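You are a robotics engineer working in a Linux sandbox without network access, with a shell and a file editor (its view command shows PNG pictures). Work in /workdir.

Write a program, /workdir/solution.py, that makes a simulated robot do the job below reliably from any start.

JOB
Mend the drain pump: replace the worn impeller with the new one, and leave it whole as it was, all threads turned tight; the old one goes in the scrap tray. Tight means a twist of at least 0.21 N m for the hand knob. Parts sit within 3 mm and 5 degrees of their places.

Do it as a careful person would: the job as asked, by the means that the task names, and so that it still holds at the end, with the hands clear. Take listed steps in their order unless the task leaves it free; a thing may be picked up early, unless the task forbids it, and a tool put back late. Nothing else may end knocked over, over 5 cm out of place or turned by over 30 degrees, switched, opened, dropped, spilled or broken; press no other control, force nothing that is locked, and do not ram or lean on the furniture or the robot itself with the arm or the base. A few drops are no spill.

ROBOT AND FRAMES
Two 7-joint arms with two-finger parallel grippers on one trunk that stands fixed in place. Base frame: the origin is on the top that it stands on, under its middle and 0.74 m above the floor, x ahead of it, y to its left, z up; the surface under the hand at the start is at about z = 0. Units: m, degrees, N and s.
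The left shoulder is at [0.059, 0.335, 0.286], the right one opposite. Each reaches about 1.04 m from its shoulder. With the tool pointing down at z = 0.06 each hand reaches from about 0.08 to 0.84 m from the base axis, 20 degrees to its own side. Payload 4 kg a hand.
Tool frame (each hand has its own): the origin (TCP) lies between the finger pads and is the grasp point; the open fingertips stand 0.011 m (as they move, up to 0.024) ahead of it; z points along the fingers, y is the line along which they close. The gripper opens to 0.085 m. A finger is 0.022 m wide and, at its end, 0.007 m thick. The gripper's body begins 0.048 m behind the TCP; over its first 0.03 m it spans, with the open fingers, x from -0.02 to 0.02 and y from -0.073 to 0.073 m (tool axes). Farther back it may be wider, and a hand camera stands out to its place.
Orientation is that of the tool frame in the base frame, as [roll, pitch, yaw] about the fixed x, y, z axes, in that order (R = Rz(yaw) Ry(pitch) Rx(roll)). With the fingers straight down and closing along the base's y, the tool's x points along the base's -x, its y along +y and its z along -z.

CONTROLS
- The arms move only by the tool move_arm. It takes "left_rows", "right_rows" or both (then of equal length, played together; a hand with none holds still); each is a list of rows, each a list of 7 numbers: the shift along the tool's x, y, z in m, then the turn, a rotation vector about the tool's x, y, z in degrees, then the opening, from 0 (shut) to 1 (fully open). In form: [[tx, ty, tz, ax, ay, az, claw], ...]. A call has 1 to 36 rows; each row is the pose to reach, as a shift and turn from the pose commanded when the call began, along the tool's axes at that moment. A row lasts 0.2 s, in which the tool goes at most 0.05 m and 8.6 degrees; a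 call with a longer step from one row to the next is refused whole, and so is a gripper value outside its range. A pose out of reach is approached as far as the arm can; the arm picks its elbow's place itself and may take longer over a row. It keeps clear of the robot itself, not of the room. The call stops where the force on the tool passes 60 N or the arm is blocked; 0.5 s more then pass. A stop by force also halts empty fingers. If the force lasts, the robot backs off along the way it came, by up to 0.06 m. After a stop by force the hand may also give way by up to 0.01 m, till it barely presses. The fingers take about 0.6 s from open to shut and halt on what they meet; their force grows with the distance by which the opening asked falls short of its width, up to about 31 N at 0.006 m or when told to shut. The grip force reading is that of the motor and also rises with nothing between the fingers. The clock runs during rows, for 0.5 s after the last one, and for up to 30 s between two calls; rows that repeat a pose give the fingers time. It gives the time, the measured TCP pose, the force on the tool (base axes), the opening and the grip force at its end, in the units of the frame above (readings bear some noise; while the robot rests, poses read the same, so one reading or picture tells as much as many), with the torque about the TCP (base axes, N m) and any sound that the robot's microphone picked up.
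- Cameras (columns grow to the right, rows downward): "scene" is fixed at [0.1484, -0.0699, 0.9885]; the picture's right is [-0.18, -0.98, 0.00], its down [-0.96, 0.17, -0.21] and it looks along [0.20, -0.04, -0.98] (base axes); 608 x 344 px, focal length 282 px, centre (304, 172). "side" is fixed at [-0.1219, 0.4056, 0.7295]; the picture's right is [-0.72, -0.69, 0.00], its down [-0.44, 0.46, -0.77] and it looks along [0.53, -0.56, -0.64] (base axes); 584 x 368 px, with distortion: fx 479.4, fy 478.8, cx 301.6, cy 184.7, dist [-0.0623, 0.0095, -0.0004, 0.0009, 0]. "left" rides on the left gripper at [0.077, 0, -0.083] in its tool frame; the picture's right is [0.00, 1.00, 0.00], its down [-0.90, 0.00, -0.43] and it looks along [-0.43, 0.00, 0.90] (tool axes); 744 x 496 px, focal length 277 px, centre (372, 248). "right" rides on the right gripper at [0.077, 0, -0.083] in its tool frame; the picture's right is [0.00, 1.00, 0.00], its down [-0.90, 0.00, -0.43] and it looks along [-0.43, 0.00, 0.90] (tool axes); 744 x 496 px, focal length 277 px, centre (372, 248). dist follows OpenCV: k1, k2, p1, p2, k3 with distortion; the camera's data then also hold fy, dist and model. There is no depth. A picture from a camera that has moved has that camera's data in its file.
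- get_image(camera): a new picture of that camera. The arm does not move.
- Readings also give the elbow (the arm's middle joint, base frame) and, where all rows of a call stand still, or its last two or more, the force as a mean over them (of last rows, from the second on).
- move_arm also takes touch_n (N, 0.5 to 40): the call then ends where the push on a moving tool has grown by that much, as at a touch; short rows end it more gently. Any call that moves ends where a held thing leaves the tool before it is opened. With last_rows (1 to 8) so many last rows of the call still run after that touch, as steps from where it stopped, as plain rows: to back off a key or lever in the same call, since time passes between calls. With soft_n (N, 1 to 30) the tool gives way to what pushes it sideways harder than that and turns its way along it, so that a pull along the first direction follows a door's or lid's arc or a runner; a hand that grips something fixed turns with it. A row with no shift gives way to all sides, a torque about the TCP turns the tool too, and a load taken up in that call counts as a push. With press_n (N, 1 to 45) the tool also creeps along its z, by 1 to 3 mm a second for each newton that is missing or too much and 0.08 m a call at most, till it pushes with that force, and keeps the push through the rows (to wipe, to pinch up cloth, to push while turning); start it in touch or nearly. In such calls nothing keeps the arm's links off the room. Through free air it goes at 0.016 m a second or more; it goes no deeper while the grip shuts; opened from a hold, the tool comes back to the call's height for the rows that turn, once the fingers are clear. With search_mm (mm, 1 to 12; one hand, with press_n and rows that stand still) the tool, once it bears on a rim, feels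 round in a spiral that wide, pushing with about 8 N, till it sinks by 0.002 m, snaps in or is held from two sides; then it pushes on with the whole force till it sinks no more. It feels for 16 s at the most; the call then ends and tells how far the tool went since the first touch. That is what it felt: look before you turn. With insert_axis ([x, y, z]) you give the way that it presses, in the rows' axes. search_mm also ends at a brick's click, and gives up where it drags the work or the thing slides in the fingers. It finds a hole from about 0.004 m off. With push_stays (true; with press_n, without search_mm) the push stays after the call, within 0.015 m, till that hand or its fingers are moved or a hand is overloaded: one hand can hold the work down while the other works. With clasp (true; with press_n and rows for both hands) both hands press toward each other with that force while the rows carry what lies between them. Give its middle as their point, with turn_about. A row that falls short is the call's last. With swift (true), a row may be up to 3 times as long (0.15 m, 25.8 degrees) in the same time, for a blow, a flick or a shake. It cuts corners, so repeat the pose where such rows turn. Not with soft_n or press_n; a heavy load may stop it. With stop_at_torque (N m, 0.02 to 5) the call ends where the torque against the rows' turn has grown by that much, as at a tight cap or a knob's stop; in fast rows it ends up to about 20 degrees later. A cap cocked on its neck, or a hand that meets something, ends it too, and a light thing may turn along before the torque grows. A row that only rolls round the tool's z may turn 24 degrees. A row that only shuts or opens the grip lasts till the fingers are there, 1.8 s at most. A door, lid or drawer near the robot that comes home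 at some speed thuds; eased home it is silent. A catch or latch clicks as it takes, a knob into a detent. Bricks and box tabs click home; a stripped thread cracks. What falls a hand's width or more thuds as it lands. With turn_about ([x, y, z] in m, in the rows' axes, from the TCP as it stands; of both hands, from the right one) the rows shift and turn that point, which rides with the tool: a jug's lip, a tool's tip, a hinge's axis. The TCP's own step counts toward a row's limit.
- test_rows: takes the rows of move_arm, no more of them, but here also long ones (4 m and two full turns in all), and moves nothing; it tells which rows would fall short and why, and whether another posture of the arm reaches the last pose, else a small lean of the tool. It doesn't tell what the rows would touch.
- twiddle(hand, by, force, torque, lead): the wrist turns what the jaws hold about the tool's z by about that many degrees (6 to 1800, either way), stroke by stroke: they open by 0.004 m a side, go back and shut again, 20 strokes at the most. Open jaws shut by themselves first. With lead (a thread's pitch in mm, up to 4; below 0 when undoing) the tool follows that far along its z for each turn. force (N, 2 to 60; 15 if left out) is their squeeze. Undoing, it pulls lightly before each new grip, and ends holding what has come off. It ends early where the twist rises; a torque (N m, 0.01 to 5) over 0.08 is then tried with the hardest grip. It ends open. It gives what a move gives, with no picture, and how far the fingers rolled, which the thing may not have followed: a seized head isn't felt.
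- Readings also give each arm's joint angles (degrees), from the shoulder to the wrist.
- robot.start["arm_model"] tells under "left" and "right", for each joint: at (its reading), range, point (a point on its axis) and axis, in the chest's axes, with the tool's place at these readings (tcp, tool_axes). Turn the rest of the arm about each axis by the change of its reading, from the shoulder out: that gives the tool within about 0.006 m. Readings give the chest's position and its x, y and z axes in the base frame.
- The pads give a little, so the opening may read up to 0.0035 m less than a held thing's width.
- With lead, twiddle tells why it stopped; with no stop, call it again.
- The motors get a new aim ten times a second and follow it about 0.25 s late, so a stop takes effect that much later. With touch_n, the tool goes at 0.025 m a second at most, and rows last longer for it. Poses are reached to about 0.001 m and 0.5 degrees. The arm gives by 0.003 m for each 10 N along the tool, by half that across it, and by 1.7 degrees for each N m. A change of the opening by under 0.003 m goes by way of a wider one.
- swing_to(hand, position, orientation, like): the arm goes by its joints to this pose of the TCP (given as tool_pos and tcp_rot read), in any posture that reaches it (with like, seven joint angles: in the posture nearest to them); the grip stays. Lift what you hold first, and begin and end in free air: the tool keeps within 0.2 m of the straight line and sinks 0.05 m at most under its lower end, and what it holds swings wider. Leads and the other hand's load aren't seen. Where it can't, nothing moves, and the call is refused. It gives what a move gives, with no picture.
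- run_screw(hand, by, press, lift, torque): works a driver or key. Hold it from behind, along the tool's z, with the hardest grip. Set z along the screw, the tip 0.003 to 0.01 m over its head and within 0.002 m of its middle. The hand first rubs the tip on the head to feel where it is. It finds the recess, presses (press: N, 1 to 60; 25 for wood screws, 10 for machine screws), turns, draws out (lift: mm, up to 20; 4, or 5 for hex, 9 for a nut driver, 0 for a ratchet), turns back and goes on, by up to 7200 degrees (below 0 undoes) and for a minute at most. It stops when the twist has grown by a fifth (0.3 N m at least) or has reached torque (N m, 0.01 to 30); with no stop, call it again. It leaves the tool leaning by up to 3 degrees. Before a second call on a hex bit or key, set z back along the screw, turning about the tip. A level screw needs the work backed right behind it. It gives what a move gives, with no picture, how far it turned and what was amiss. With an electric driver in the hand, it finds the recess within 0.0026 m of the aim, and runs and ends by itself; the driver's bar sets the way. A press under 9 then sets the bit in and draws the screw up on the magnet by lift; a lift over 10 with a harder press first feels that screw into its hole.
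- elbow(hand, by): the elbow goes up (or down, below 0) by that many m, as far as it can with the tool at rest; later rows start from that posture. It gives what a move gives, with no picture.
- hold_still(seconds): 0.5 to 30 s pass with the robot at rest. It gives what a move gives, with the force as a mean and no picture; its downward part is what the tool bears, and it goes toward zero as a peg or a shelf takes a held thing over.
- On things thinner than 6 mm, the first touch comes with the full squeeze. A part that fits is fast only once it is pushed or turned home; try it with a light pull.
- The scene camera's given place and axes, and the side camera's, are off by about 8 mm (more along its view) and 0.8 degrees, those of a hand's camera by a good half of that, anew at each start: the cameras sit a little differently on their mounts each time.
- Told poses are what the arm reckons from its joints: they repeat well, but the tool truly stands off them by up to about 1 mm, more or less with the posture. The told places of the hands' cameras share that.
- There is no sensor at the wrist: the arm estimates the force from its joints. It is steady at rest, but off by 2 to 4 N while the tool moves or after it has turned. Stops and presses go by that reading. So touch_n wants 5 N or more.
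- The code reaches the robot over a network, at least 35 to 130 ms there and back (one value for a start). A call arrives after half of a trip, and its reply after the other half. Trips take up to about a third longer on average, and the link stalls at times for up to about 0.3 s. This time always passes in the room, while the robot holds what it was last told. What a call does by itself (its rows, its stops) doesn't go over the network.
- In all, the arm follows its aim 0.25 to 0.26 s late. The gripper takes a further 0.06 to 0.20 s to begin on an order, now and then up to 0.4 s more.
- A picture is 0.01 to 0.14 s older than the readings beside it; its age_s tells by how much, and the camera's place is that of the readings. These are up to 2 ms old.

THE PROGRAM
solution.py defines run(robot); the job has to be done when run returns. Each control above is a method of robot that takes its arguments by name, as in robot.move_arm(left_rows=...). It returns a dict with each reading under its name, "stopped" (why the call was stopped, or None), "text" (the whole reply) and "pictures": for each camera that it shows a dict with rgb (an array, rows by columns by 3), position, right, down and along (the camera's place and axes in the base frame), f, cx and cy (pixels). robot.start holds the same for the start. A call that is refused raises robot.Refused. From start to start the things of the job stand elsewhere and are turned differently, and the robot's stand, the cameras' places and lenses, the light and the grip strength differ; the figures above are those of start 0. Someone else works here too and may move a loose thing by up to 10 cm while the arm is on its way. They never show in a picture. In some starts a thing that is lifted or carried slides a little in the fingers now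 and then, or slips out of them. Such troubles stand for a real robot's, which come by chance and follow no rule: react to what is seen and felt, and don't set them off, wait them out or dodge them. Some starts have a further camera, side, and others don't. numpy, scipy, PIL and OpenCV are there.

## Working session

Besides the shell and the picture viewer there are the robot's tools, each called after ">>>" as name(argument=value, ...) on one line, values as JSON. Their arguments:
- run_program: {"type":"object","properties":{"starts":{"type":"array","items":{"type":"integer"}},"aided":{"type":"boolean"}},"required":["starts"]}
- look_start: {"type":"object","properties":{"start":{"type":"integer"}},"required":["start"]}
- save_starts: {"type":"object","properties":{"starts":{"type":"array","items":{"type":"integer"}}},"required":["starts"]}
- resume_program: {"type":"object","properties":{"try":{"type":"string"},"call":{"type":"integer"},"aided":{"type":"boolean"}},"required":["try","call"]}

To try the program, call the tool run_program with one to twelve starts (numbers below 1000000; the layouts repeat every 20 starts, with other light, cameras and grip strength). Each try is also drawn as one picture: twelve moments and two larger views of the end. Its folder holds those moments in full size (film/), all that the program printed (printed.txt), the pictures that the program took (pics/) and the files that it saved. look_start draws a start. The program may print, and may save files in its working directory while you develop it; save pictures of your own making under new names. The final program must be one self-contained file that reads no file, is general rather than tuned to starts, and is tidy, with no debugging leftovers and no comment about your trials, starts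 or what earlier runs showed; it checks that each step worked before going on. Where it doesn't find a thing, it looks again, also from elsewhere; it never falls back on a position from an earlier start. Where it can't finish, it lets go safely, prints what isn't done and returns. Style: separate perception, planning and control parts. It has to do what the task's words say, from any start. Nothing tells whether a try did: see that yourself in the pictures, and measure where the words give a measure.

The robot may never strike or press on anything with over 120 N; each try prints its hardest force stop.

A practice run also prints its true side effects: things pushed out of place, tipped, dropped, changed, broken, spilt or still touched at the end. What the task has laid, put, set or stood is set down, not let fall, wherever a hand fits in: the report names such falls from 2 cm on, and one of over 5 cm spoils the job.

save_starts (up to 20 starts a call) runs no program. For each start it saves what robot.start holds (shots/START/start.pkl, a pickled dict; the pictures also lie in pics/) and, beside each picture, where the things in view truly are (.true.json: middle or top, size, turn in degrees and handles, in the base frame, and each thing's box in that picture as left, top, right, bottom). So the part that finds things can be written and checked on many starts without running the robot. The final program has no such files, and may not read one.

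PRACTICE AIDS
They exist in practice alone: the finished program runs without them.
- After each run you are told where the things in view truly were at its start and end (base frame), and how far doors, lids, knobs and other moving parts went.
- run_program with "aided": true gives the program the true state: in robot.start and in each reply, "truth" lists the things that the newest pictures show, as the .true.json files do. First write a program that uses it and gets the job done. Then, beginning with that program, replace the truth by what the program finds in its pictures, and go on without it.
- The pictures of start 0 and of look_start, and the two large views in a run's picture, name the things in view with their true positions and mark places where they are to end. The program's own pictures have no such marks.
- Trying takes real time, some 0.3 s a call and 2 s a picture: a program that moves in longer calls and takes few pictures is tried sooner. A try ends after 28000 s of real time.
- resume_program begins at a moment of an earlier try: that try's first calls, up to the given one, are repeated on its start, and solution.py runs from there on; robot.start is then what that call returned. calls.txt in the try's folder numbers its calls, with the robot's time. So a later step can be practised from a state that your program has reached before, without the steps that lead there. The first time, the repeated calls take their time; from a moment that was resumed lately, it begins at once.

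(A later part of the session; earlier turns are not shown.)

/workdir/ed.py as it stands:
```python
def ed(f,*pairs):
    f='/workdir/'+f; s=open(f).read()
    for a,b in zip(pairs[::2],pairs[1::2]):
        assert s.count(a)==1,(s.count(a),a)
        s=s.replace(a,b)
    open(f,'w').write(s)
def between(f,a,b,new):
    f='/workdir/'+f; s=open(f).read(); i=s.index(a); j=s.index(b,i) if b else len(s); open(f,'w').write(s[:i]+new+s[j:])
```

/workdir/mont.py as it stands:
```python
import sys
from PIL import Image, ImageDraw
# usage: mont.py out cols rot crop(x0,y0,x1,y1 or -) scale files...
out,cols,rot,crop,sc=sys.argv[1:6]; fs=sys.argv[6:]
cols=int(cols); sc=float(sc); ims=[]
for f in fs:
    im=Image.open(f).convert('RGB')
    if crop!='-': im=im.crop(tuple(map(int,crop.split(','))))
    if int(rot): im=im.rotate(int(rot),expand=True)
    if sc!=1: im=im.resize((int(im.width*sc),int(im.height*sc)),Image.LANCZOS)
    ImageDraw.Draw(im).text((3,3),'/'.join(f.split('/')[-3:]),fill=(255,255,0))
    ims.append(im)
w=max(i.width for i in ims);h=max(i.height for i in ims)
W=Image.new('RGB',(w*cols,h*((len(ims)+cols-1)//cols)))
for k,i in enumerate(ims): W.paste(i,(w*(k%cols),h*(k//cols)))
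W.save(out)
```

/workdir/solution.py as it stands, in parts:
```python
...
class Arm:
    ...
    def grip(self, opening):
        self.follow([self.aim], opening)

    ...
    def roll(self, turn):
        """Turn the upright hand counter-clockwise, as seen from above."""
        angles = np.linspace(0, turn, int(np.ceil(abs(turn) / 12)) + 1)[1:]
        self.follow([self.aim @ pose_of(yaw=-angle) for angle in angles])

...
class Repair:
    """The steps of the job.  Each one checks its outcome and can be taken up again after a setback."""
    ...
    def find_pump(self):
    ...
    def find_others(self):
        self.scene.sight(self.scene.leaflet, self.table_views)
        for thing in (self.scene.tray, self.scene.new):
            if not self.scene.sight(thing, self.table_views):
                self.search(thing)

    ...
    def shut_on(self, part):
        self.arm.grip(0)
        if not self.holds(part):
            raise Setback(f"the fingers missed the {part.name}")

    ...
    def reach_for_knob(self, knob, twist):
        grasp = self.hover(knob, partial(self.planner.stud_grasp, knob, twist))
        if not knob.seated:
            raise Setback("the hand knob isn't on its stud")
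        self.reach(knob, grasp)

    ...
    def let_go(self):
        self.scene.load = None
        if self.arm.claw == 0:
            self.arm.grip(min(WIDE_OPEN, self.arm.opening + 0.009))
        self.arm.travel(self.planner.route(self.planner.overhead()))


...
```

View /workdir/v/m4.png

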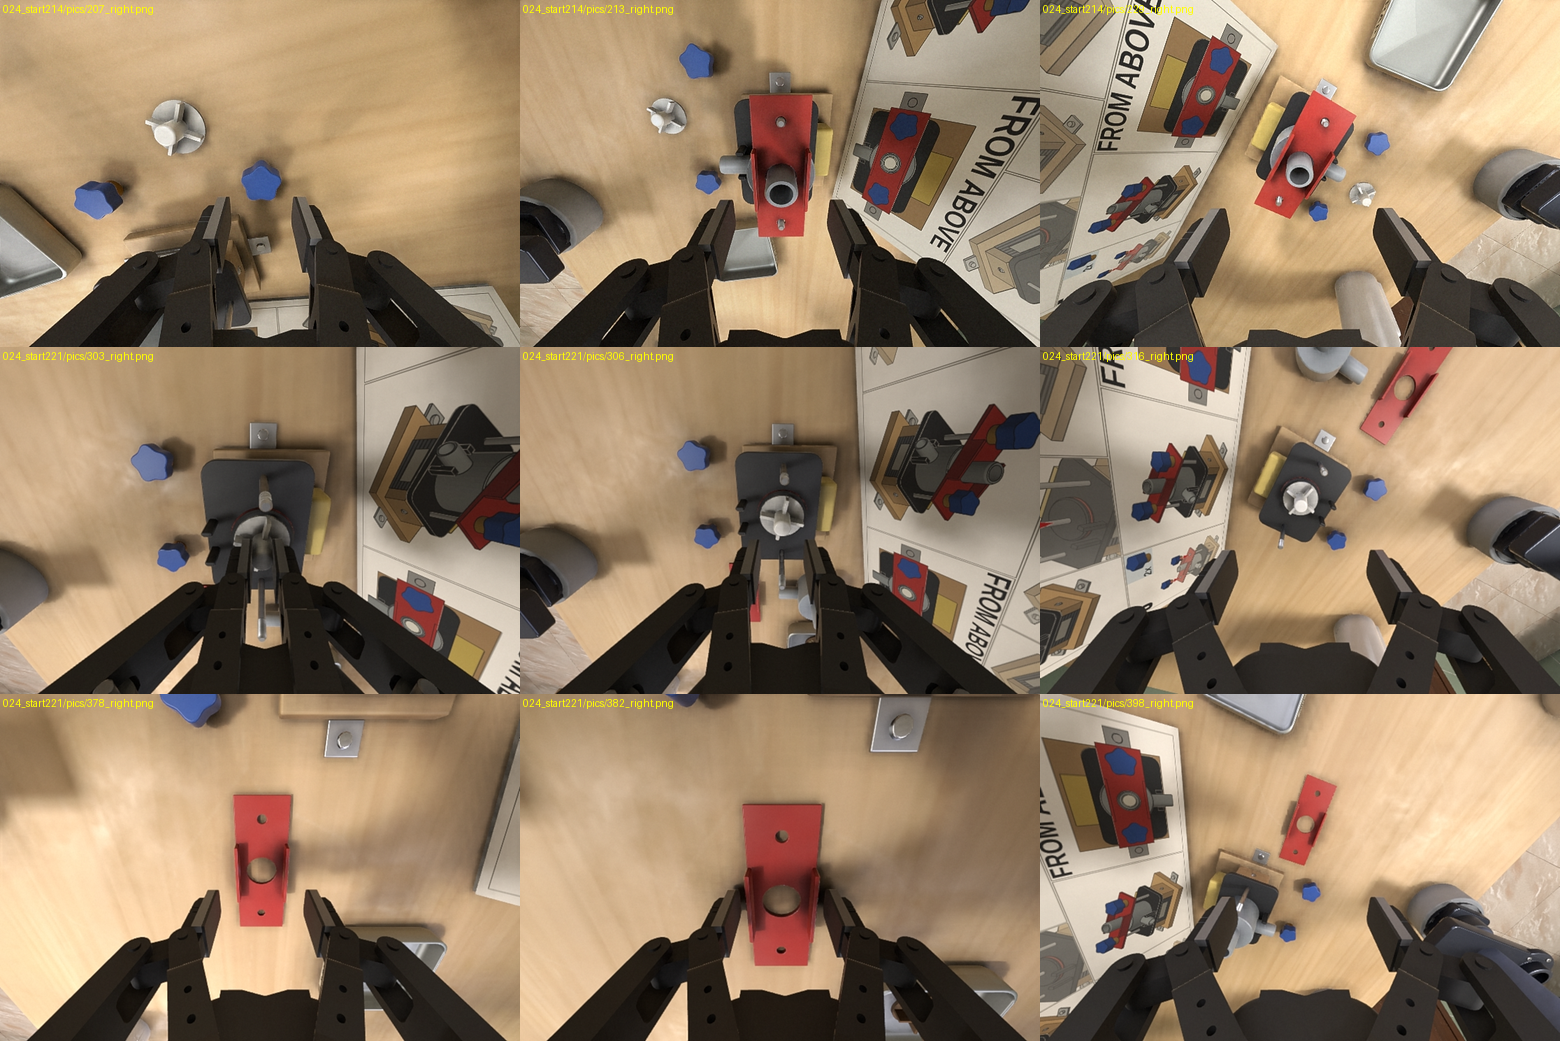

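```bash
cd /workdir && cat > e11.py <<'E'


def run(robot):
    r = Repair(robot); a = r.arm
    r.find_pump(); r.find_others()
    def yaws(): return [t['yaw'] for t in robot.get_image(camera='right')['truth'] if t['name'] == 'hand knob']
    print('knob yaws', yaws())
    for sense in (-1, 1):
        for k in r.scene.knobs[:2 if sense < 0 else 1]:
            r.reach_for_knob(k, 0); r.shut_on(k); out = [a.reply['right_moment'][2]]
            for i in range(16):
                a.roll(sense * (0.5 if sense < 0 else 1)); out.append(a.reply['right_moment'][2])
                if sense < 0 and abs(out[-1]) > 0.28: break
            a.grip(k.grip.opening); free = a.reply['right_moment'][2]; r.let_go()
            print('tighten' if sense < 0 else 'undo', out, 'open', free, yaws())
E
cat final_024.py e11.py > solution.py
```

```text
(no output)
```

>>> resume_program(try="024_start213", call=481, aided=true)

```text
start 213: the program crashed; ended at 914 s after 0 calls; force stops 0; side effects: none; picture: runs/025_start213/film.png
truly, at the start (base frame, m): new impeller middle [0.271, -0.124, 0.014], turned 113.0 degrees; pump housing middle [0.311, 0.05, 0.094], turned -90.0 degrees; clamp plate middle [0.325, 0.05, 0.108], turned -90.0 degrees; hand knob middle [0.325, 0.096, 0.116], turned -90.0 degrees; hand knob middle [0.325, 0.004, 0.116], turned -90.0 degrees; bomba scrap top [0.375, -0.162, 0.004], turned 3.0 degrees; leaflet middle [0.573, 0.104, 0.133], turned -87.0 degrees; scrap tray middle [0.375, -0.162, 0.012], turned 3.0 degrees
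truly, at the end (base frame, m): new impeller middle [0.325, 0.05, 0.078], turned 89.0 degrees; pump housing middle [0.31, 0.051, 0.094], turned -90.0 degrees; clamp plate middle [0.325, 0.05, 0.108], turned -90.0 degrees; hand knob middle [0.325, 0.096, 0.116], turned -13.0 degrees; hand knob middle [0.325, 0.004, 0.116], turned 23.0 degrees; worn impeller middle [0.376, -0.163, 0.018], turned -88.0 degrees; bomba scrap top [0.375, -0.162, 0.004], turned 3.0 degrees; leaflet middle [0.573, 0.104, 0.133], turned -87.0 degrees; scrap tray middle [0.375, -0.162, 0.012], turned 3.0 degrees
Traceback (most recent call last):
  File "solution.py", line 1592, in run
    r = Repair(robot); a = r.arm
  File "solution.py", line 1241, in __init__
    self.arm, self.idle = Arm(robot, "right"), Arm(robot, "left")
                          ~~~^^^^^^^^^^^^^^^^
  File "solution.py", line 1075, in __init__
    self.mount = Mount(robot.start["pictures"][hand], self.tool)
                       ~~~~~~~~~~~~~~~~~~~~~~~^^^^^^
KeyError: 'right'
```

>>> resume_program(try="024_start215", call=478, aided=true)

```text
start 215: the program crashed; ended at 890 s after 0 calls; force stops 0; side effects: none; picture: runs/026_start215/film.png
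truly, at the start (base frame, m): new impeller middle [0.318, 0.018, 0.014], turned 116.0 degrees; pump housing middle [0.311, 0.2, 0.094], turned -90.0 degrees; clamp plate middle [0.325, 0.2, 0.108], turned -90.0 degrees; hand knob middle [0.325, 0.246, 0.116], turned -90.0 degrees; hand knob middle [0.325, 0.154, 0.116], turned -90.0 degrees; bomba scrap top [0.189, -0.036, 0.004], turned 168.0 degrees; leaflet middle [0.592, 0.211, 0.133], turned -93.0 degrees; scrap tray middle [0.189, -0.036, 0.012], turned 168.0 degrees
truly, at the end (base frame, m): new impeller middle [0.325, 0.2, 0.078], turned 90.0 degrees; pump housing middle [0.311, 0.2, 0.094], turned -90.0 degrees; clamp plate middle [0.325, 0.201, 0.108], turned -90.0 degrees; hand knob middle [0.325, 0.246, 0.116], turned 21.0 degrees; hand knob middle [0.325, 0.154, 0.116], turned 3.0 degrees; worn impeller middle [0.189, -0.036, 0.018], turned -102.0 degrees; bomba scrap top [0.189, -0.036, 0.004], turned 168.0 degrees; scrap tray middle [0.189, -0.036, 0.012], turned 168.0 degrees; leaflet middle [0.592, 0.211, 0.133], turned -93.0 degrees
Traceback (most recent call last):
  File "solution.py", line 1592, in run
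    r = Repair(robot); a = r.arm
  File "solution.py", line 1241, in __init__
    self.arm, self.idle = Arm(robot, "right"), Arm(robot, "left")
                          ~~~^^^^^^^^^^^^^^^^
  File "solution.py", line 1075, in __init__
    self.mount = Mount(robot.start["pictures"][hand], self.tool)
                       ~~~~~~~~~~~~~~~~~~~~~~~^^^^^^
KeyError: 'right'
```

```bash
cd /workdir && cp final_024.py solution.py && cmp solution.py runs/024_start223/solution.py && echo same
```

```text
same
```

```bash
cd /workdir && python - <<'E'
from ed import *
ed('e11.py',"    r = Repair(robot); a = r.arm\n","    robot.start['pictures'] = {c: robot.get_image(camera=c)['pictures'][c] for c in ('left', 'right')}\n    r = Repair(robot); a = r.arm\n")
E
cat final_024.py e11.py > solution.py
```

```text
(no output)
```

>>> resume_program(try="024_start213", call=481, aided=true)

```text
start 213: the program ran to its end; ended at 1135 s after 116 calls; force stops 0; side effects: none; picture: runs/027_start213/film.png
truly, at the start (base frame, m): new impeller middle [0.271, -0.124, 0.014], turned 113.0 degrees; pump housing middle [0.311, 0.05, 0.094], turned -90.0 degrees; clamp plate middle [0.325, 0.05, 0.108], turned -90.0 degrees; hand knob middle [0.325, 0.096, 0.116], turned -90.0 degrees; hand knob middle [0.325, 0.004, 0.116], turned -90.0 degrees; bomba scrap top [0.375, -0.162, 0.004], turned 3.0 degrees; leaflet middle [0.573, 0.104, 0.133], turned -87.0 degrees; scrap tray middle [0.375, -0.162, 0.012], turned 3.0 degrees
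truly, at the end (base frame, m): pump housing middle [0.31, 0.051, 0.094], turned -90.0 degrees; clamp plate middle [0.325, 0.05, 0.108], turned -90.0 degrees; hand knob middle [0.325, 0.096, 0.116], turned -6.0 degrees; hand knob middle [0.325, 0.004, 0.116], turned 23.0 degrees; worn impeller middle [0.376, -0.163, 0.018], turned -88.0 degrees; bomba scrap top [0.375, -0.162, 0.004], turned 3.0 degrees; leaflet middle [0.573, 0.104, 0.133], turned -87.0 degrees; scrap tray middle [0.375, -0.162, 0.012], turned 3.0 degrees
knob yaws [-13.0, 23.0]
tighten [-0.16, 0.21, 0.15, -0.09, 0.02, 0.41] open -0.08 [-13.0, 23.0]
tighten [0.18, 0.06, 0.42] open -0.13 [-13.0, 23.0]
undo [-0.32, -0.45, -0.48, -0.36, -0.6, -0.54, -0.53, -0.64, -0.77, -0.42, -0.62, -0.56, -0.58, -0.45, -0.78, -0.81, -0.44] open 0.0 [-6.0, 23.0]
```

>>> resume_program(try="024_start215", call=478, aided=true)

```text
start 215: the program ran to its end; ended at 1191 s after 142 calls; force stops 0; side effects: none; picture: runs/028_start215/film.png
truly, at the start (base frame, m): new impeller middle [0.318, 0.018, 0.014], turned 116.0 degrees; pump housing middle [0.311, 0.2, 0.094], turned -90.0 degrees; clamp plate middle [0.325, 0.2, 0.108], turned -90.0 degrees; hand knob middle [0.325, 0.246, 0.116], turned -90.0 degrees; hand knob middle [0.325, 0.154, 0.116], turned -90.0 degrees; bomba scrap top [0.189, -0.036, 0.004], turned 168.0 degrees; leaflet middle [0.592, 0.211, 0.133], turned -93.0 degrees; scrap tray middle [0.189, -0.036, 0.012], turned 168.0 degrees
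truly, at the end (base frame, m): pump housing middle [0.311, 0.2, 0.094], turned -90.0 degrees; clamp plate middle [0.325, 0.201, 0.108], turned -90.0 degrees; hand knob middle [0.325, 0.246, 0.116], turned 33.0 degrees; hand knob middle [0.325, 0.154, 0.116], turned 2.0 degrees; worn impeller middle [0.189, -0.036, 0.018], turned -102.0 degrees; bomba scrap top [0.189, -0.036, 0.004], turned 168.0 degrees; leaflet middle [0.592, 0.211, 0.133], turned -93.0 degrees; scrap tray middle [0.189, -0.036, 0.012], turned 168.0 degrees
knob yaws [21.0, 3.0]
tighten [0.03, -0.34] open -0.15 [21.0, 3.0]
tighten [-0.26, 0.15, 0.41] open -0.14 [21.0, 2.0]
undo [-0.07, -0.22, -0.52, -0.47, -0.51, -0.42, -0.56, -0.71, -0.55, -0.6, -0.4, -0.13, -0.4, -0.53, -0.63, -0.38, -0.04] open 0.03 [33.0, 2.0]
```

```bash
cd /workdir && cp final_024.py solution.py && cmp solution.py runs/024_start223/solution.py && echo same
```

```text
same
```

>>> run_program(starts=[731204,48125,902346,15567,664808,273909,581130,99871,420012,357753,816694,123415])

```text
start 731204: the program ran to its end; ended at 942 s after 483 calls; force stops 0; side effects: none; picture: runs/029_start731204/film.png
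truly, at the start (base frame, m): new impeller middle [0.42, 0.091, 0.014], turned 167.0 degrees; pump housing middle [0.311, 0.05, 0.094], turned -90.0 degrees; clamp plate middle [0.325, 0.05, 0.108], turned -90.0 degrees; hand knob middle [0.325, 0.096, 0.116], turned -90.0 degrees; hand knob middle [0.325, 0.004, 0.116], turned -90.0 degrees; bomba scrap top [0.389, -0.093, 0.004], turned 151.0 degrees; leaflet middle [0.602, 0.091, 0.133], turned -92.0 degrees; scrap tray middle [0.389, -0.093, 0.012], turned 151.0 degrees
truly, at the end (base frame, m): new impeller middle [0.325, 0.05, 0.078], turned 180.0 degrees; pump housing middle [0.311, 0.05, 0.094], turned -90.0 degrees; clamp plate middle [0.325, 0.05, 0.108], turned -90.0 degrees; hand knob middle [0.325, 0.096, 0.116], turned 20.0 degrees; hand knob middle [0.325, 0.004, 0.116], turned 62.0 degrees; worn impeller middle [0.389, -0.093, 0.018], turned -89.0 degrees; bomba scrap top [0.389, -0.093, 0.004], turned 151.0 degrees; leaflet middle [0.602, 0.091, 0.133], turned -92.0 degrees; scrap tray middle [0.389, -0.093, 0.012], turned 151.0 degrees
The pump is mended.

start 48125: the program ran to its end; ended at 967 s after 494 calls; force stops 0; side effects: none; picture: runs/029_start48125/film.png
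truly, at the start (base frame, m): new impeller middle [0.207, 0.273, 0.014], turned -177.0 degrees; pump housing middle [0.211, 0.15, 0.094], turned -90.0 degrees; clamp plate middle [0.225, 0.15, 0.108], turned -90.0 degrees; hand knob middle [0.225, 0.196, 0.116], turned -90.0 degrees; hand knob middle [0.225, 0.104, 0.116], turned -90.0 degrees; bomba scrap top [0.295, -0.14, 0.004], turned -90.0 degrees; leaflet middle [0.472, 0.176, 0.133], turned -101.0 degrees; scrap tray middle [0.295, -0.14, 0.012], turned -90.0 degrees
truly, at the end (base frame, m): new impeller middle [0.225, 0.15, 0.078], turned -179.0 degrees; pump housing middle [0.211, 0.15, 0.094], turned -90.0 degrees; clamp plate middle [0.225, 0.15, 0.108], turned -90.0 degrees; hand knob middle [0.225, 0.196, 0.116], turned -78.0 degrees; hand knob middle [0.225, 0.104, 0.116], turned 7.0 degrees; worn impeller middle [0.295, -0.14, 0.018], turned -90.0 degrees; bomba scrap top [0.295, -0.14, 0.004], turned -90.0 degrees; leaflet middle [0.472, 0.176, 0.133], turned -101.0 degrees; scrap tray middle [0.295, -0.14, 0.012], turned -90.0 degrees
The pump is mended.

start 902346: the program ran to its end; ended at 930 s after 491 calls; force stops 0; side effects: none; picture: runs/029_start902346/film.png
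truly, at the start (base frame, m): new impeller middle [0.133, 0.067, 0.014], turned -173.0 degrees; pump housing middle [0.261, 0.15, 0.094], turned -90.0 degrees; clamp plate middle [0.275, 0.15, 0.108], turned -90.0 degrees; hand knob middle [0.275, 0.196, 0.116], turned -90.0 degrees; hand knob middle [0.275, 0.104, 0.116], turned -90.0 degrees; bomba scrap top [0.345, -0.14, 0.004], turned -90.0 degrees; leaflet middle [0.499, 0.233, 0.133], turned -72.0 degrees; scrap tray middle [0.345, -0.14, 0.012], turned -90.0 degrees
truly, at the end (base frame, m): new impeller middle [0.275, 0.15, 0.078], turned -180.0 degrees; pump housing middle [0.261, 0.15, 0.094], turned -90.0 degrees; clamp plate middle [0.275, 0.15, 0.108], turned -90.0 degrees; hand knob middle [0.275, 0.196, 0.116], turned -77.0 degrees; hand knob middle [0.275, 0.104, 0.116], turned 129.0 degrees; worn impeller middle [0.345, -0.141, 0.018], turned -91.0 degrees; bomba scrap top [0.345, -0.14, 0.004], turned -90.0 degrees; leaflet middle [0.499, 0.233, 0.133], turned -72.0 degrees; scrap tray middle [0.345, -0.14, 0.012], turned -90.0 degrees
The pump is mended.

start 15567: the program ran to its end; ended at 986 s after 502 calls; force stops 0; side effects: none; picture: runs/029_start15567/film.png
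truly, at the start (base frame, m): new impeller middle [0.214, 0.09, 0.014], turned 125.0 degrees; pump housing middle [0.311, 0.1, 0.094], turned -90.0 degrees; clamp plate middle [0.325, 0.1, 0.108], turned -90.0 degrees; hand knob middle [0.325, 0.146, 0.116], turned -90.0 degrees; hand knob middle [0.325, 0.054, 0.116], turned -90.0 degrees; bomba scrap top [0.395, -0.19, 0.004], turned -90.0 degrees; scrap tray middle [0.395, -0.19, 0.012], turned -90.0 degrees; leaflet middle [0.599, 0.102, 0.133], turned -94.0 degrees
truly, at the end (base frame, m): new impeller middle [0.325, 0.1, 0.078], turned 90.0 degrees; pump housing middle [0.311, 0.1, 0.094], turned -90.0 degrees; clamp plate middle [0.325, 0.1, 0.108], turned -90.0 degrees; hand knob middle [0.325, 0.146, 0.116], turned -16.0 degrees; hand knob middle [0.325, 0.054, 0.116], turned 43.0 degrees; worn impeller middle [0.396, -0.191, 0.018], turned -91.0 degrees; bomba scrap top [0.395, -0.19, 0.004], turned -90.0 degrees; leaflet middle [0.599, 0.102, 0.133], turned -94.0 degrees; scrap tray middle [0.395, -0.19, 0.012], turned -90.0 degrees
The pump is mended.

start 664808: the program ran to its end; ended at 928 s after 490 calls; force stops 0; side effects: none; picture: runs/029_start664808/film.png
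truly, at the start (base frame, m): new impeller middle [0.412, -0.019, 0.014], turned 37.0 degrees; pump housing middle [0.311, 0.15, 0.094], turned -90.0 degrees; clamp plate middle [0.325, 0.15, 0.108], turned -90.0 degrees; hand knob middle [0.325, 0.196, 0.116], turned -90.0 degrees; hand knob middle [0.325, 0.104, 0.116], turned -90.0 degrees; bomba scrap top [0.395, -0.14, 0.004], turned -90.0 degrees; leaflet middle [0.499, 0.249, 0.133], turned -89.0 degrees; scrap tray middle [0.395, -0.14, 0.012], turned -90.0 degrees
truly, at the end (base frame, m): new impeller middle [0.325, 0.15, 0.078], turned 0.0 degrees; pump housing middle [0.311, 0.151, 0.094], turned -90.0 degrees; clamp plate middle [0.325, 0.15, 0.108], turned -90.0 degrees; hand knob middle [0.325, 0.196, 0.116], turned 25.0 degrees; hand knob middle [0.325, 0.104, 0.116], turned 50.0 degrees; worn impeller middle [0.398, -0.138, 0.018], turned -91.0 degrees; bomba scrap top [0.395, -0.14, 0.004], turned -90.0 degrees; scrap tray middle [0.395, -0.14, 0.012], turned -90.0 degrees; leaflet middle [0.499, 0.249, 0.133], turned -89.0 degrees
The pump is mended.

start 273909: the program ran to its end; ended at 927 s after 486 calls; force stops 0; side effects: none; picture: runs/029_start273909/film.png
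truly, at the start (base frame, m): new impeller middle [0.346, 0.003, 0.014], turned 48.0 degrees; pump housing middle [0.311, 0.15, 0.094], turned -90.0 degrees; clamp plate middle [0.325, 0.15, 0.108], turned -90.0 degrees; hand knob middle [0.325, 0.196, 0.116], turned -90.0 degrees; hand knob middle [0.325, 0.104, 0.116], turned -90.0 degrees; bomba scrap top [0.198, -0.065, 0.004], turned -162.0 degrees; leaflet middle [0.541, 0.135, 0.133], turned -86.0 degrees; scrap tray middle [0.198, -0.065, 0.012], turned -162.0 degrees
truly, at the end (base frame, m): new impeller middle [0.325, 0.15, 0.078], turned 90.0 degrees; pump housing middle [0.311, 0.151, 0.094], turned -90.0 degrees; clamp plate middle [0.326, 0.151, 0.108], turned -90.0 degrees; hand knob middle [0.325, 0.196, 0.116], turned 24.0 degrees; hand knob middle [0.325, 0.104, 0.116], turned 53.0 degrees; worn impeller middle [0.198, -0.065, 0.018], turned -105.0 degrees; bomba scrap top [0.198, -0.065, 0.004], turned -162.0 degrees; leaflet middle [0.541, 0.135, 0.133], turned -86.0 degrees; scrap tray middle [0.198, -0.065, 0.012], turned -162.0 degrees
The pump is mended.

start 581130: the program ran to its end; ended at 1089 s after 546 calls; force stops 0; side effects: none; picture: runs/029_start581130/film.png
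truly, at the start (base frame, m): new impeller middle [0.225, 0.03, 0.014], turned -44.0 degrees; pump housing middle [0.211, 0.15, 0.094], turned -90.0 degrees; clamp plate middle [0.225, 0.15, 0.108], turned -90.0 degrees; hand knob middle [0.225, 0.196, 0.116], turned -90.0 degrees; hand knob middle [0.225, 0.104, 0.116], turned -90.0 degrees; worn impeller middle [0.225, 0.15, 0.078], turned -90.0 degrees; bomba scrap top [0.295, -0.14, 0.004], turned -90.0 degrees; leaflet middle [0.443, 0.208, 0.133], turned -80.0 degrees; scrap tray middle [0.295, -0.14, 0.012], turned -90.0 degrees
truly, at the end (base frame, m): new impeller middle [0.225, 0.15, 0.078], turned 0.0 degrees; pump housing middle [0.211, 0.15, 0.094], turned -90.0 degrees; clamp plate middle [0.225, 0.149, 0.108], turned -90.0 degrees; hand knob middle [0.225, 0.196, 0.116], turned 145.0 degrees; hand knob middle [0.225, 0.104, 0.116], turned -146.0 degrees; worn impeller middle [0.295, -0.14, 0.018], turned -90.0 degrees; bomba scrap top [0.295, -0.14, 0.004], turned -90.0 degrees; leaflet middle [0.443, 0.208, 0.133], turned -80.0 degrees; scrap tray middle [0.295, -0.14, 0.012], turned -90.0 degrees
The pump is mended.

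start 99871: the program ran to its end; ended at 1039 s after 522 calls; force stops 0; side effects: none; picture: runs/029_start99871/film.png
truly, at the start (base frame, m): new impeller middle [0.135, -0.05, 0.014], turned 177.0 degrees; pump housing middle [0.311, 0.1, 0.094], turned -90.0 degrees; clamp plate middle [0.325, 0.1, 0.108], turned -90.0 degrees; hand knob middle [0.325, 0.146, 0.116], turned -90.0 degrees; hand knob middle [0.325, 0.054, 0.116], turned -90.0 degrees; worn impeller middle [0.325, 0.1, 0.078], turned -90.0 degrees; bomba scrap top [0.395, -0.19, 0.004], turned -90.0 degrees; scrap tray middle [0.395, -0.19, 0.012], turned -90.0 degrees; leaflet middle [0.575, 0.176, 0.133], turned -81.0 degrees
truly, at the end (base frame, m): new impeller middle [0.325, 0.1, 0.078], turned -180.0 degrees; pump housing middle [0.311, 0.1, 0.094], turned -90.0 degrees; clamp plate middle [0.325, 0.101, 0.108], turned -90.0 degrees; hand knob middle [0.325, 0.146, 0.116], turned 24.0 degrees; hand knob middle [0.325, 0.054, 0.116], turned 29.0 degrees; worn impeller middle [0.396, -0.189, 0.018], turned -93.0 degrees; bomba scrap top [0.395, -0.19, 0.004], turned -90.0 degrees; leaflet middle [0.575, 0.176, 0.133], turned -81.0 degrees; scrap tray middle [0.395, -0.19, 0.012], turned -90.0 degrees
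Setback: the part has slipped out of the fingers
The pump is mended.

start 420012: the program ran to its end; ended at 960 s after 519 calls; force stops 0; side effects: none; picture: runs/029_start420012/film.png
truly, at the start (base frame, m): new impeller middle [0.268, -0.022, 0.014], turned 98.0 degrees; pump housing middle [0.311, 0.1, 0.094], turned -90.0 degrees; clamp plate middle [0.325, 0.1, 0.108], turned -90.0 degrees; hand knob middle [0.325, 0.146, 0.116], turned -90.0 degrees; hand knob middle [0.325, 0.054, 0.116], turned -90.0 degrees; worn impeller middle [0.325, 0.1, 0.078], turned -90.0 degrees; bomba scrap top [0.395, -0.19, 0.004], turned -90.0 degrees; scrap tray middle [0.395, -0.19, 0.012], turned -90.0 degrees; leaflet middle [0.521, 0.111, 0.133], turned -89.0 degrees
truly, at the end (base frame, m): new impeller middle [0.325, 0.1, 0.078], turned 90.0 degrees; pump housing middle [0.311, 0.1, 0.094], turned -90.0 degrees; clamp plate middle [0.325, 0.1, 0.108], turned -90.0 degrees; hand knob middle [0.325, 0.146, 0.116], turned 20.0 degrees; hand knob middle [0.325, 0.054, 0.116], turned 25.0 degrees; worn impeller middle [0.395, -0.19, 0.018], turned -91.0 degrees; bomba scrap top [0.395, -0.19, 0.004], turned -90.0 degrees; leaflet middle [0.521, 0.111, 0.133], turned -89.0 degrees; scrap tray middle [0.395, -0.19, 0.012], turned -90.0 degrees
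Setback: the part has slipped out of the fingers
The pump is mended.

start 357753: the program ran to its end; ended at 969 s after 503 calls; force stops 0; side effects: none; picture: runs/029_start357753/film.png
truly, at the start (base frame, m): new impeller middle [0.271, -0.124, 0.014], turned 113.0 degrees; pump housing middle [0.311, 0.05, 0.094], turned -90.0 degrees; clamp plate middle [0.325, 0.05, 0.108], turned -90.0 degrees; hand knob middle [0.325, 0.096, 0.116], turned -90.0 degrees; hand knob middle [0.325, 0.004, 0.116], turned -90.0 degrees; bomba scrap top [0.375, -0.162, 0.004], turned 3.0 degrees; scrap tray middle [0.375, -0.162, 0.012], turned 3.0 degrees; leaflet middle [0.573, 0.103, 0.133], turned -88.0 degrees
truly, at the end (base frame, m): new impeller middle [0.325, 0.05, 0.078], turned 90.0 degrees; pump housing middle [0.311, 0.05, 0.094], turned -90.0 degrees; clamp plate middle [0.325, 0.05, 0.108], turned -90.0 degrees; hand knob middle [0.325, 0.096, 0.116], turned 21.0 degrees; hand knob middle [0.325, 0.004, 0.116], turned 26.0 degrees; worn impeller middle [0.376, -0.161, 0.018], turned -87.0 degrees; bomba scrap top [0.375, -0.162, 0.004], turned 3.0 degrees; leaflet middle [0.573, 0.103, 0.133], turned -88.0 degrees; scrap tray middle [0.375, -0.162, 0.012], turned 3.0 degrees
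The pump is mended.

start 816694: the program ran to its end; ended at 927 s after 485 calls; force stops 0; side effects: none; picture: runs/029_start816694/film.png
truly, at the start (base frame, m): new impeller middle [0.188, 0.134, 0.014], turned 58.0 degrees; pump housing middle [0.311, 0.1, 0.094], turned -90.0 degrees; clamp plate middle [0.325, 0.1, 0.108], turned -90.0 degrees; hand knob middle [0.325, 0.146, 0.116], turned -90.0 degrees; hand knob middle [0.325, 0.054, 0.116], turned -90.0 degrees; bomba scrap top [0.259, -0.082, 0.004], turned 100.0 degrees; leaflet middle [0.518, 0.213, 0.133], turned -96.0 degrees; scrap tray middle [0.259, -0.082, 0.012], turned 100.0 degrees
truly, at the end (base frame, m): new impeller middle [0.325, 0.1, 0.078], turned 90.0 degrees; pump housing middle [0.311, 0.1, 0.094], turned -90.0 degrees; clamp plate middle [0.325, 0.1, 0.108], turned -90.0 degrees; hand knob middle [0.325, 0.146, 0.116], turned 24.0 degrees; hand knob middle [0.325, 0.054, 0.116], turned 48.0 degrees; worn impeller middle [0.26, -0.083, 0.018], turned -80.0 degrees; bomba scrap top [0.259, -0.082, 0.004], turned 100.0 degrees; leaflet middle [0.518, 0.213, 0.133], turned -96.0 degrees; scrap tray middle [0.259, -0.082, 0.012], turned 100.0 degrees
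The pump is mended.

start 123415: the program ran to its end; ended at 917 s after 479 calls; force stops 0; side effects: none; picture: runs/029_start123415/film.png
truly, at the start (base frame, m): new impeller middle [0.318, 0.018, 0.014], turned 116.0 degrees; pump housing middle [0.311, 0.2, 0.094], turned -90.0 degrees; clamp plate middle [0.325, 0.2, 0.108], turned -90.0 degrees; hand knob middle [0.325, 0.246, 0.116], turned -90.0 degrees; hand knob middle [0.325, 0.154, 0.116], turned -90.0 degrees; bomba scrap top [0.189, -0.036, 0.004], turned 168.0 degrees; scrap tray middle [0.189, -0.036, 0.012], turned 168.0 degrees; leaflet middle [0.592, 0.211, 0.133], turned -93.0 degrees
truly, at the end (base frame, m): new impeller middle [0.325, 0.2, 0.078], turned 90.0 degrees; pump housing middle [0.311, 0.201, 0.094], turned -90.0 degrees; clamp plate middle [0.325, 0.201, 0.108], turned -90.0 degrees; hand knob middle [0.325, 0.246, 0.116], turned 28.0 degrees; hand knob middle [0.325, 0.154, 0.116], turned -38.0 degrees; worn impeller middle [0.189, -0.035, 0.018], turned -102.0 degrees; bomba scrap top [0.189, -0.036, 0.004], turned 168.0 degrees; scrap tray middle [0.189, -0.036, 0.012], turned 168.0 degrees; leaflet middle [0.592, 0.211, 0.133], turned -93.0 degrees
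The pump is mended.
```

```bash
cd /workdir && grep "get_image" runs/029_start581130/calls.txt | awk '{printf "%s:%s ",NR,$2}'; echo; python - <<'E'
import glob,subprocess
fs=[]
for s in (99871,420012):
    d=f'runs/029_start{s}'; L=[l.split() for l in open(d+'/calls.txt')]; P=sorted(glob.glob(d+'/pics/*_right.png'))[1:]; k=0
    for l in L[8:-1]:
        if l[3]=='get_image': k+=1
        if l[3]=='swing_to': print(s,l); fs+=[P[k-2],P[k-1],P[k]]
subprocess.run(['python','mont.py','v/m5.png','3','0','-','0.5',*fs])
P=sorted(glob.glob('runs/029_start581130/pics/*_right.png'))[7:-8]
subprocess.run(['python','mont.py','v/m6.png','8','0','-','0.28',*P])
E
cmp solution.py runs/029_start123415/solution.py && echo same; grep -n "open(\|print(\|truth" solution.py
```

```text
1:10.9 2:19.7 3:23.4 4:28.5 5:33.7 6:38.8 7:63.9 8:200.0 9:203.2 10:213.6 11:349.5 12:352.3 13:358.7 14:384.6 15:387.5 16:396.0 17:422.5 18:425.7 19:432.6 20:448.1 21:450.0 22:457.8 23:458.5 24:461.7 25:467.1 26:471.1 27:480.8 28:489.3 29:492.4 30:500.3 31:504.9 32:519.7 33:529.7 34:533.2 35:543.0 36:550.0 37:554.2 38:573.0 39:592.5 40:600.6 41:609.6 42:619.9 43:628.9 44:636.6 45:672.6 46:677.0 47:693.3 48:703.5 49:706.4 50:711.2 51:714.9 52:725.3 53:732.0 54:743.0 55:754.0 56:852.9 57:856.5 58:867.8 59:874.2 60:885.2 61:896.3 62:987.3 63:1007.3 64:1028.2 65:1047.1 66:1069.2 67:1069.5 68:1075.4 69:1080.7 
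99871 ['310', '559.3', 's', 'swing_to']
420012 ['187', '366.0', 's', 'swing_to']
same
1576:            print(f"Setback: {setback}")
1588:    print("Not done: " + "; ".join(name for name, _ in steps) if steps else "The pump is mended.")
```

View /workdir/v/m5.png

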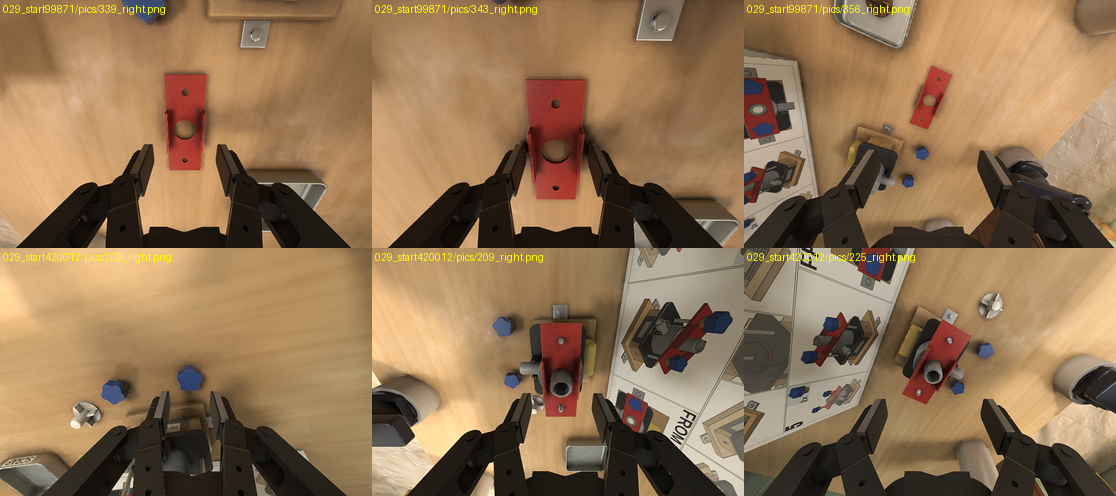

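View /workdir/v/m6.png

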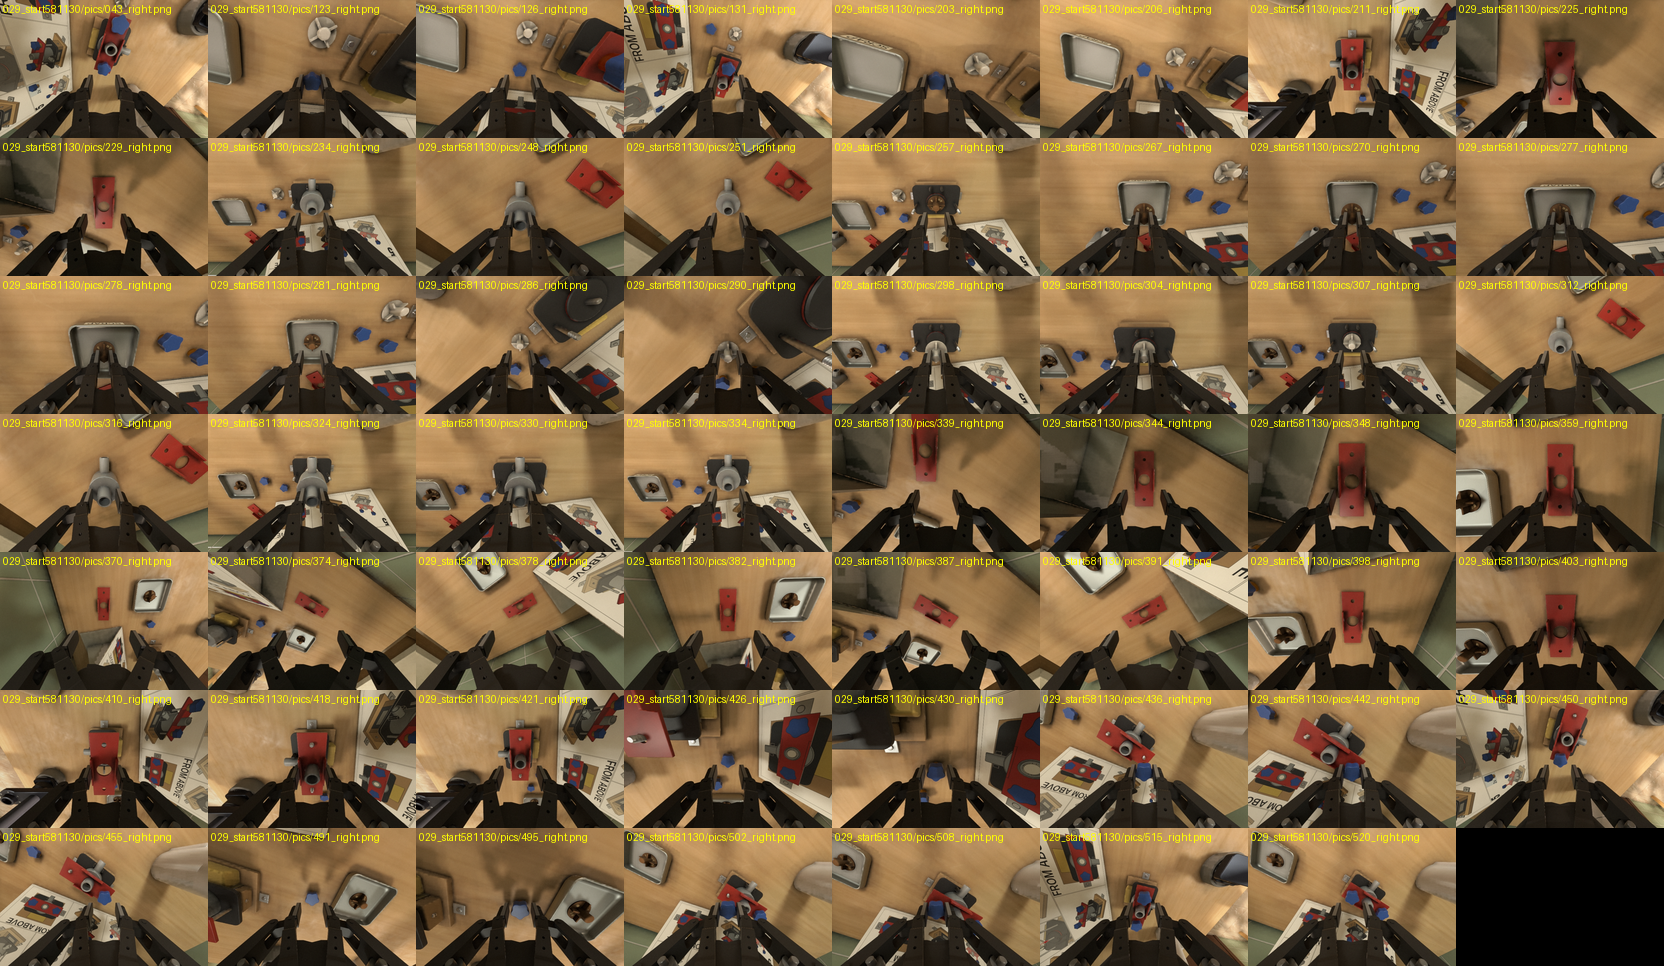

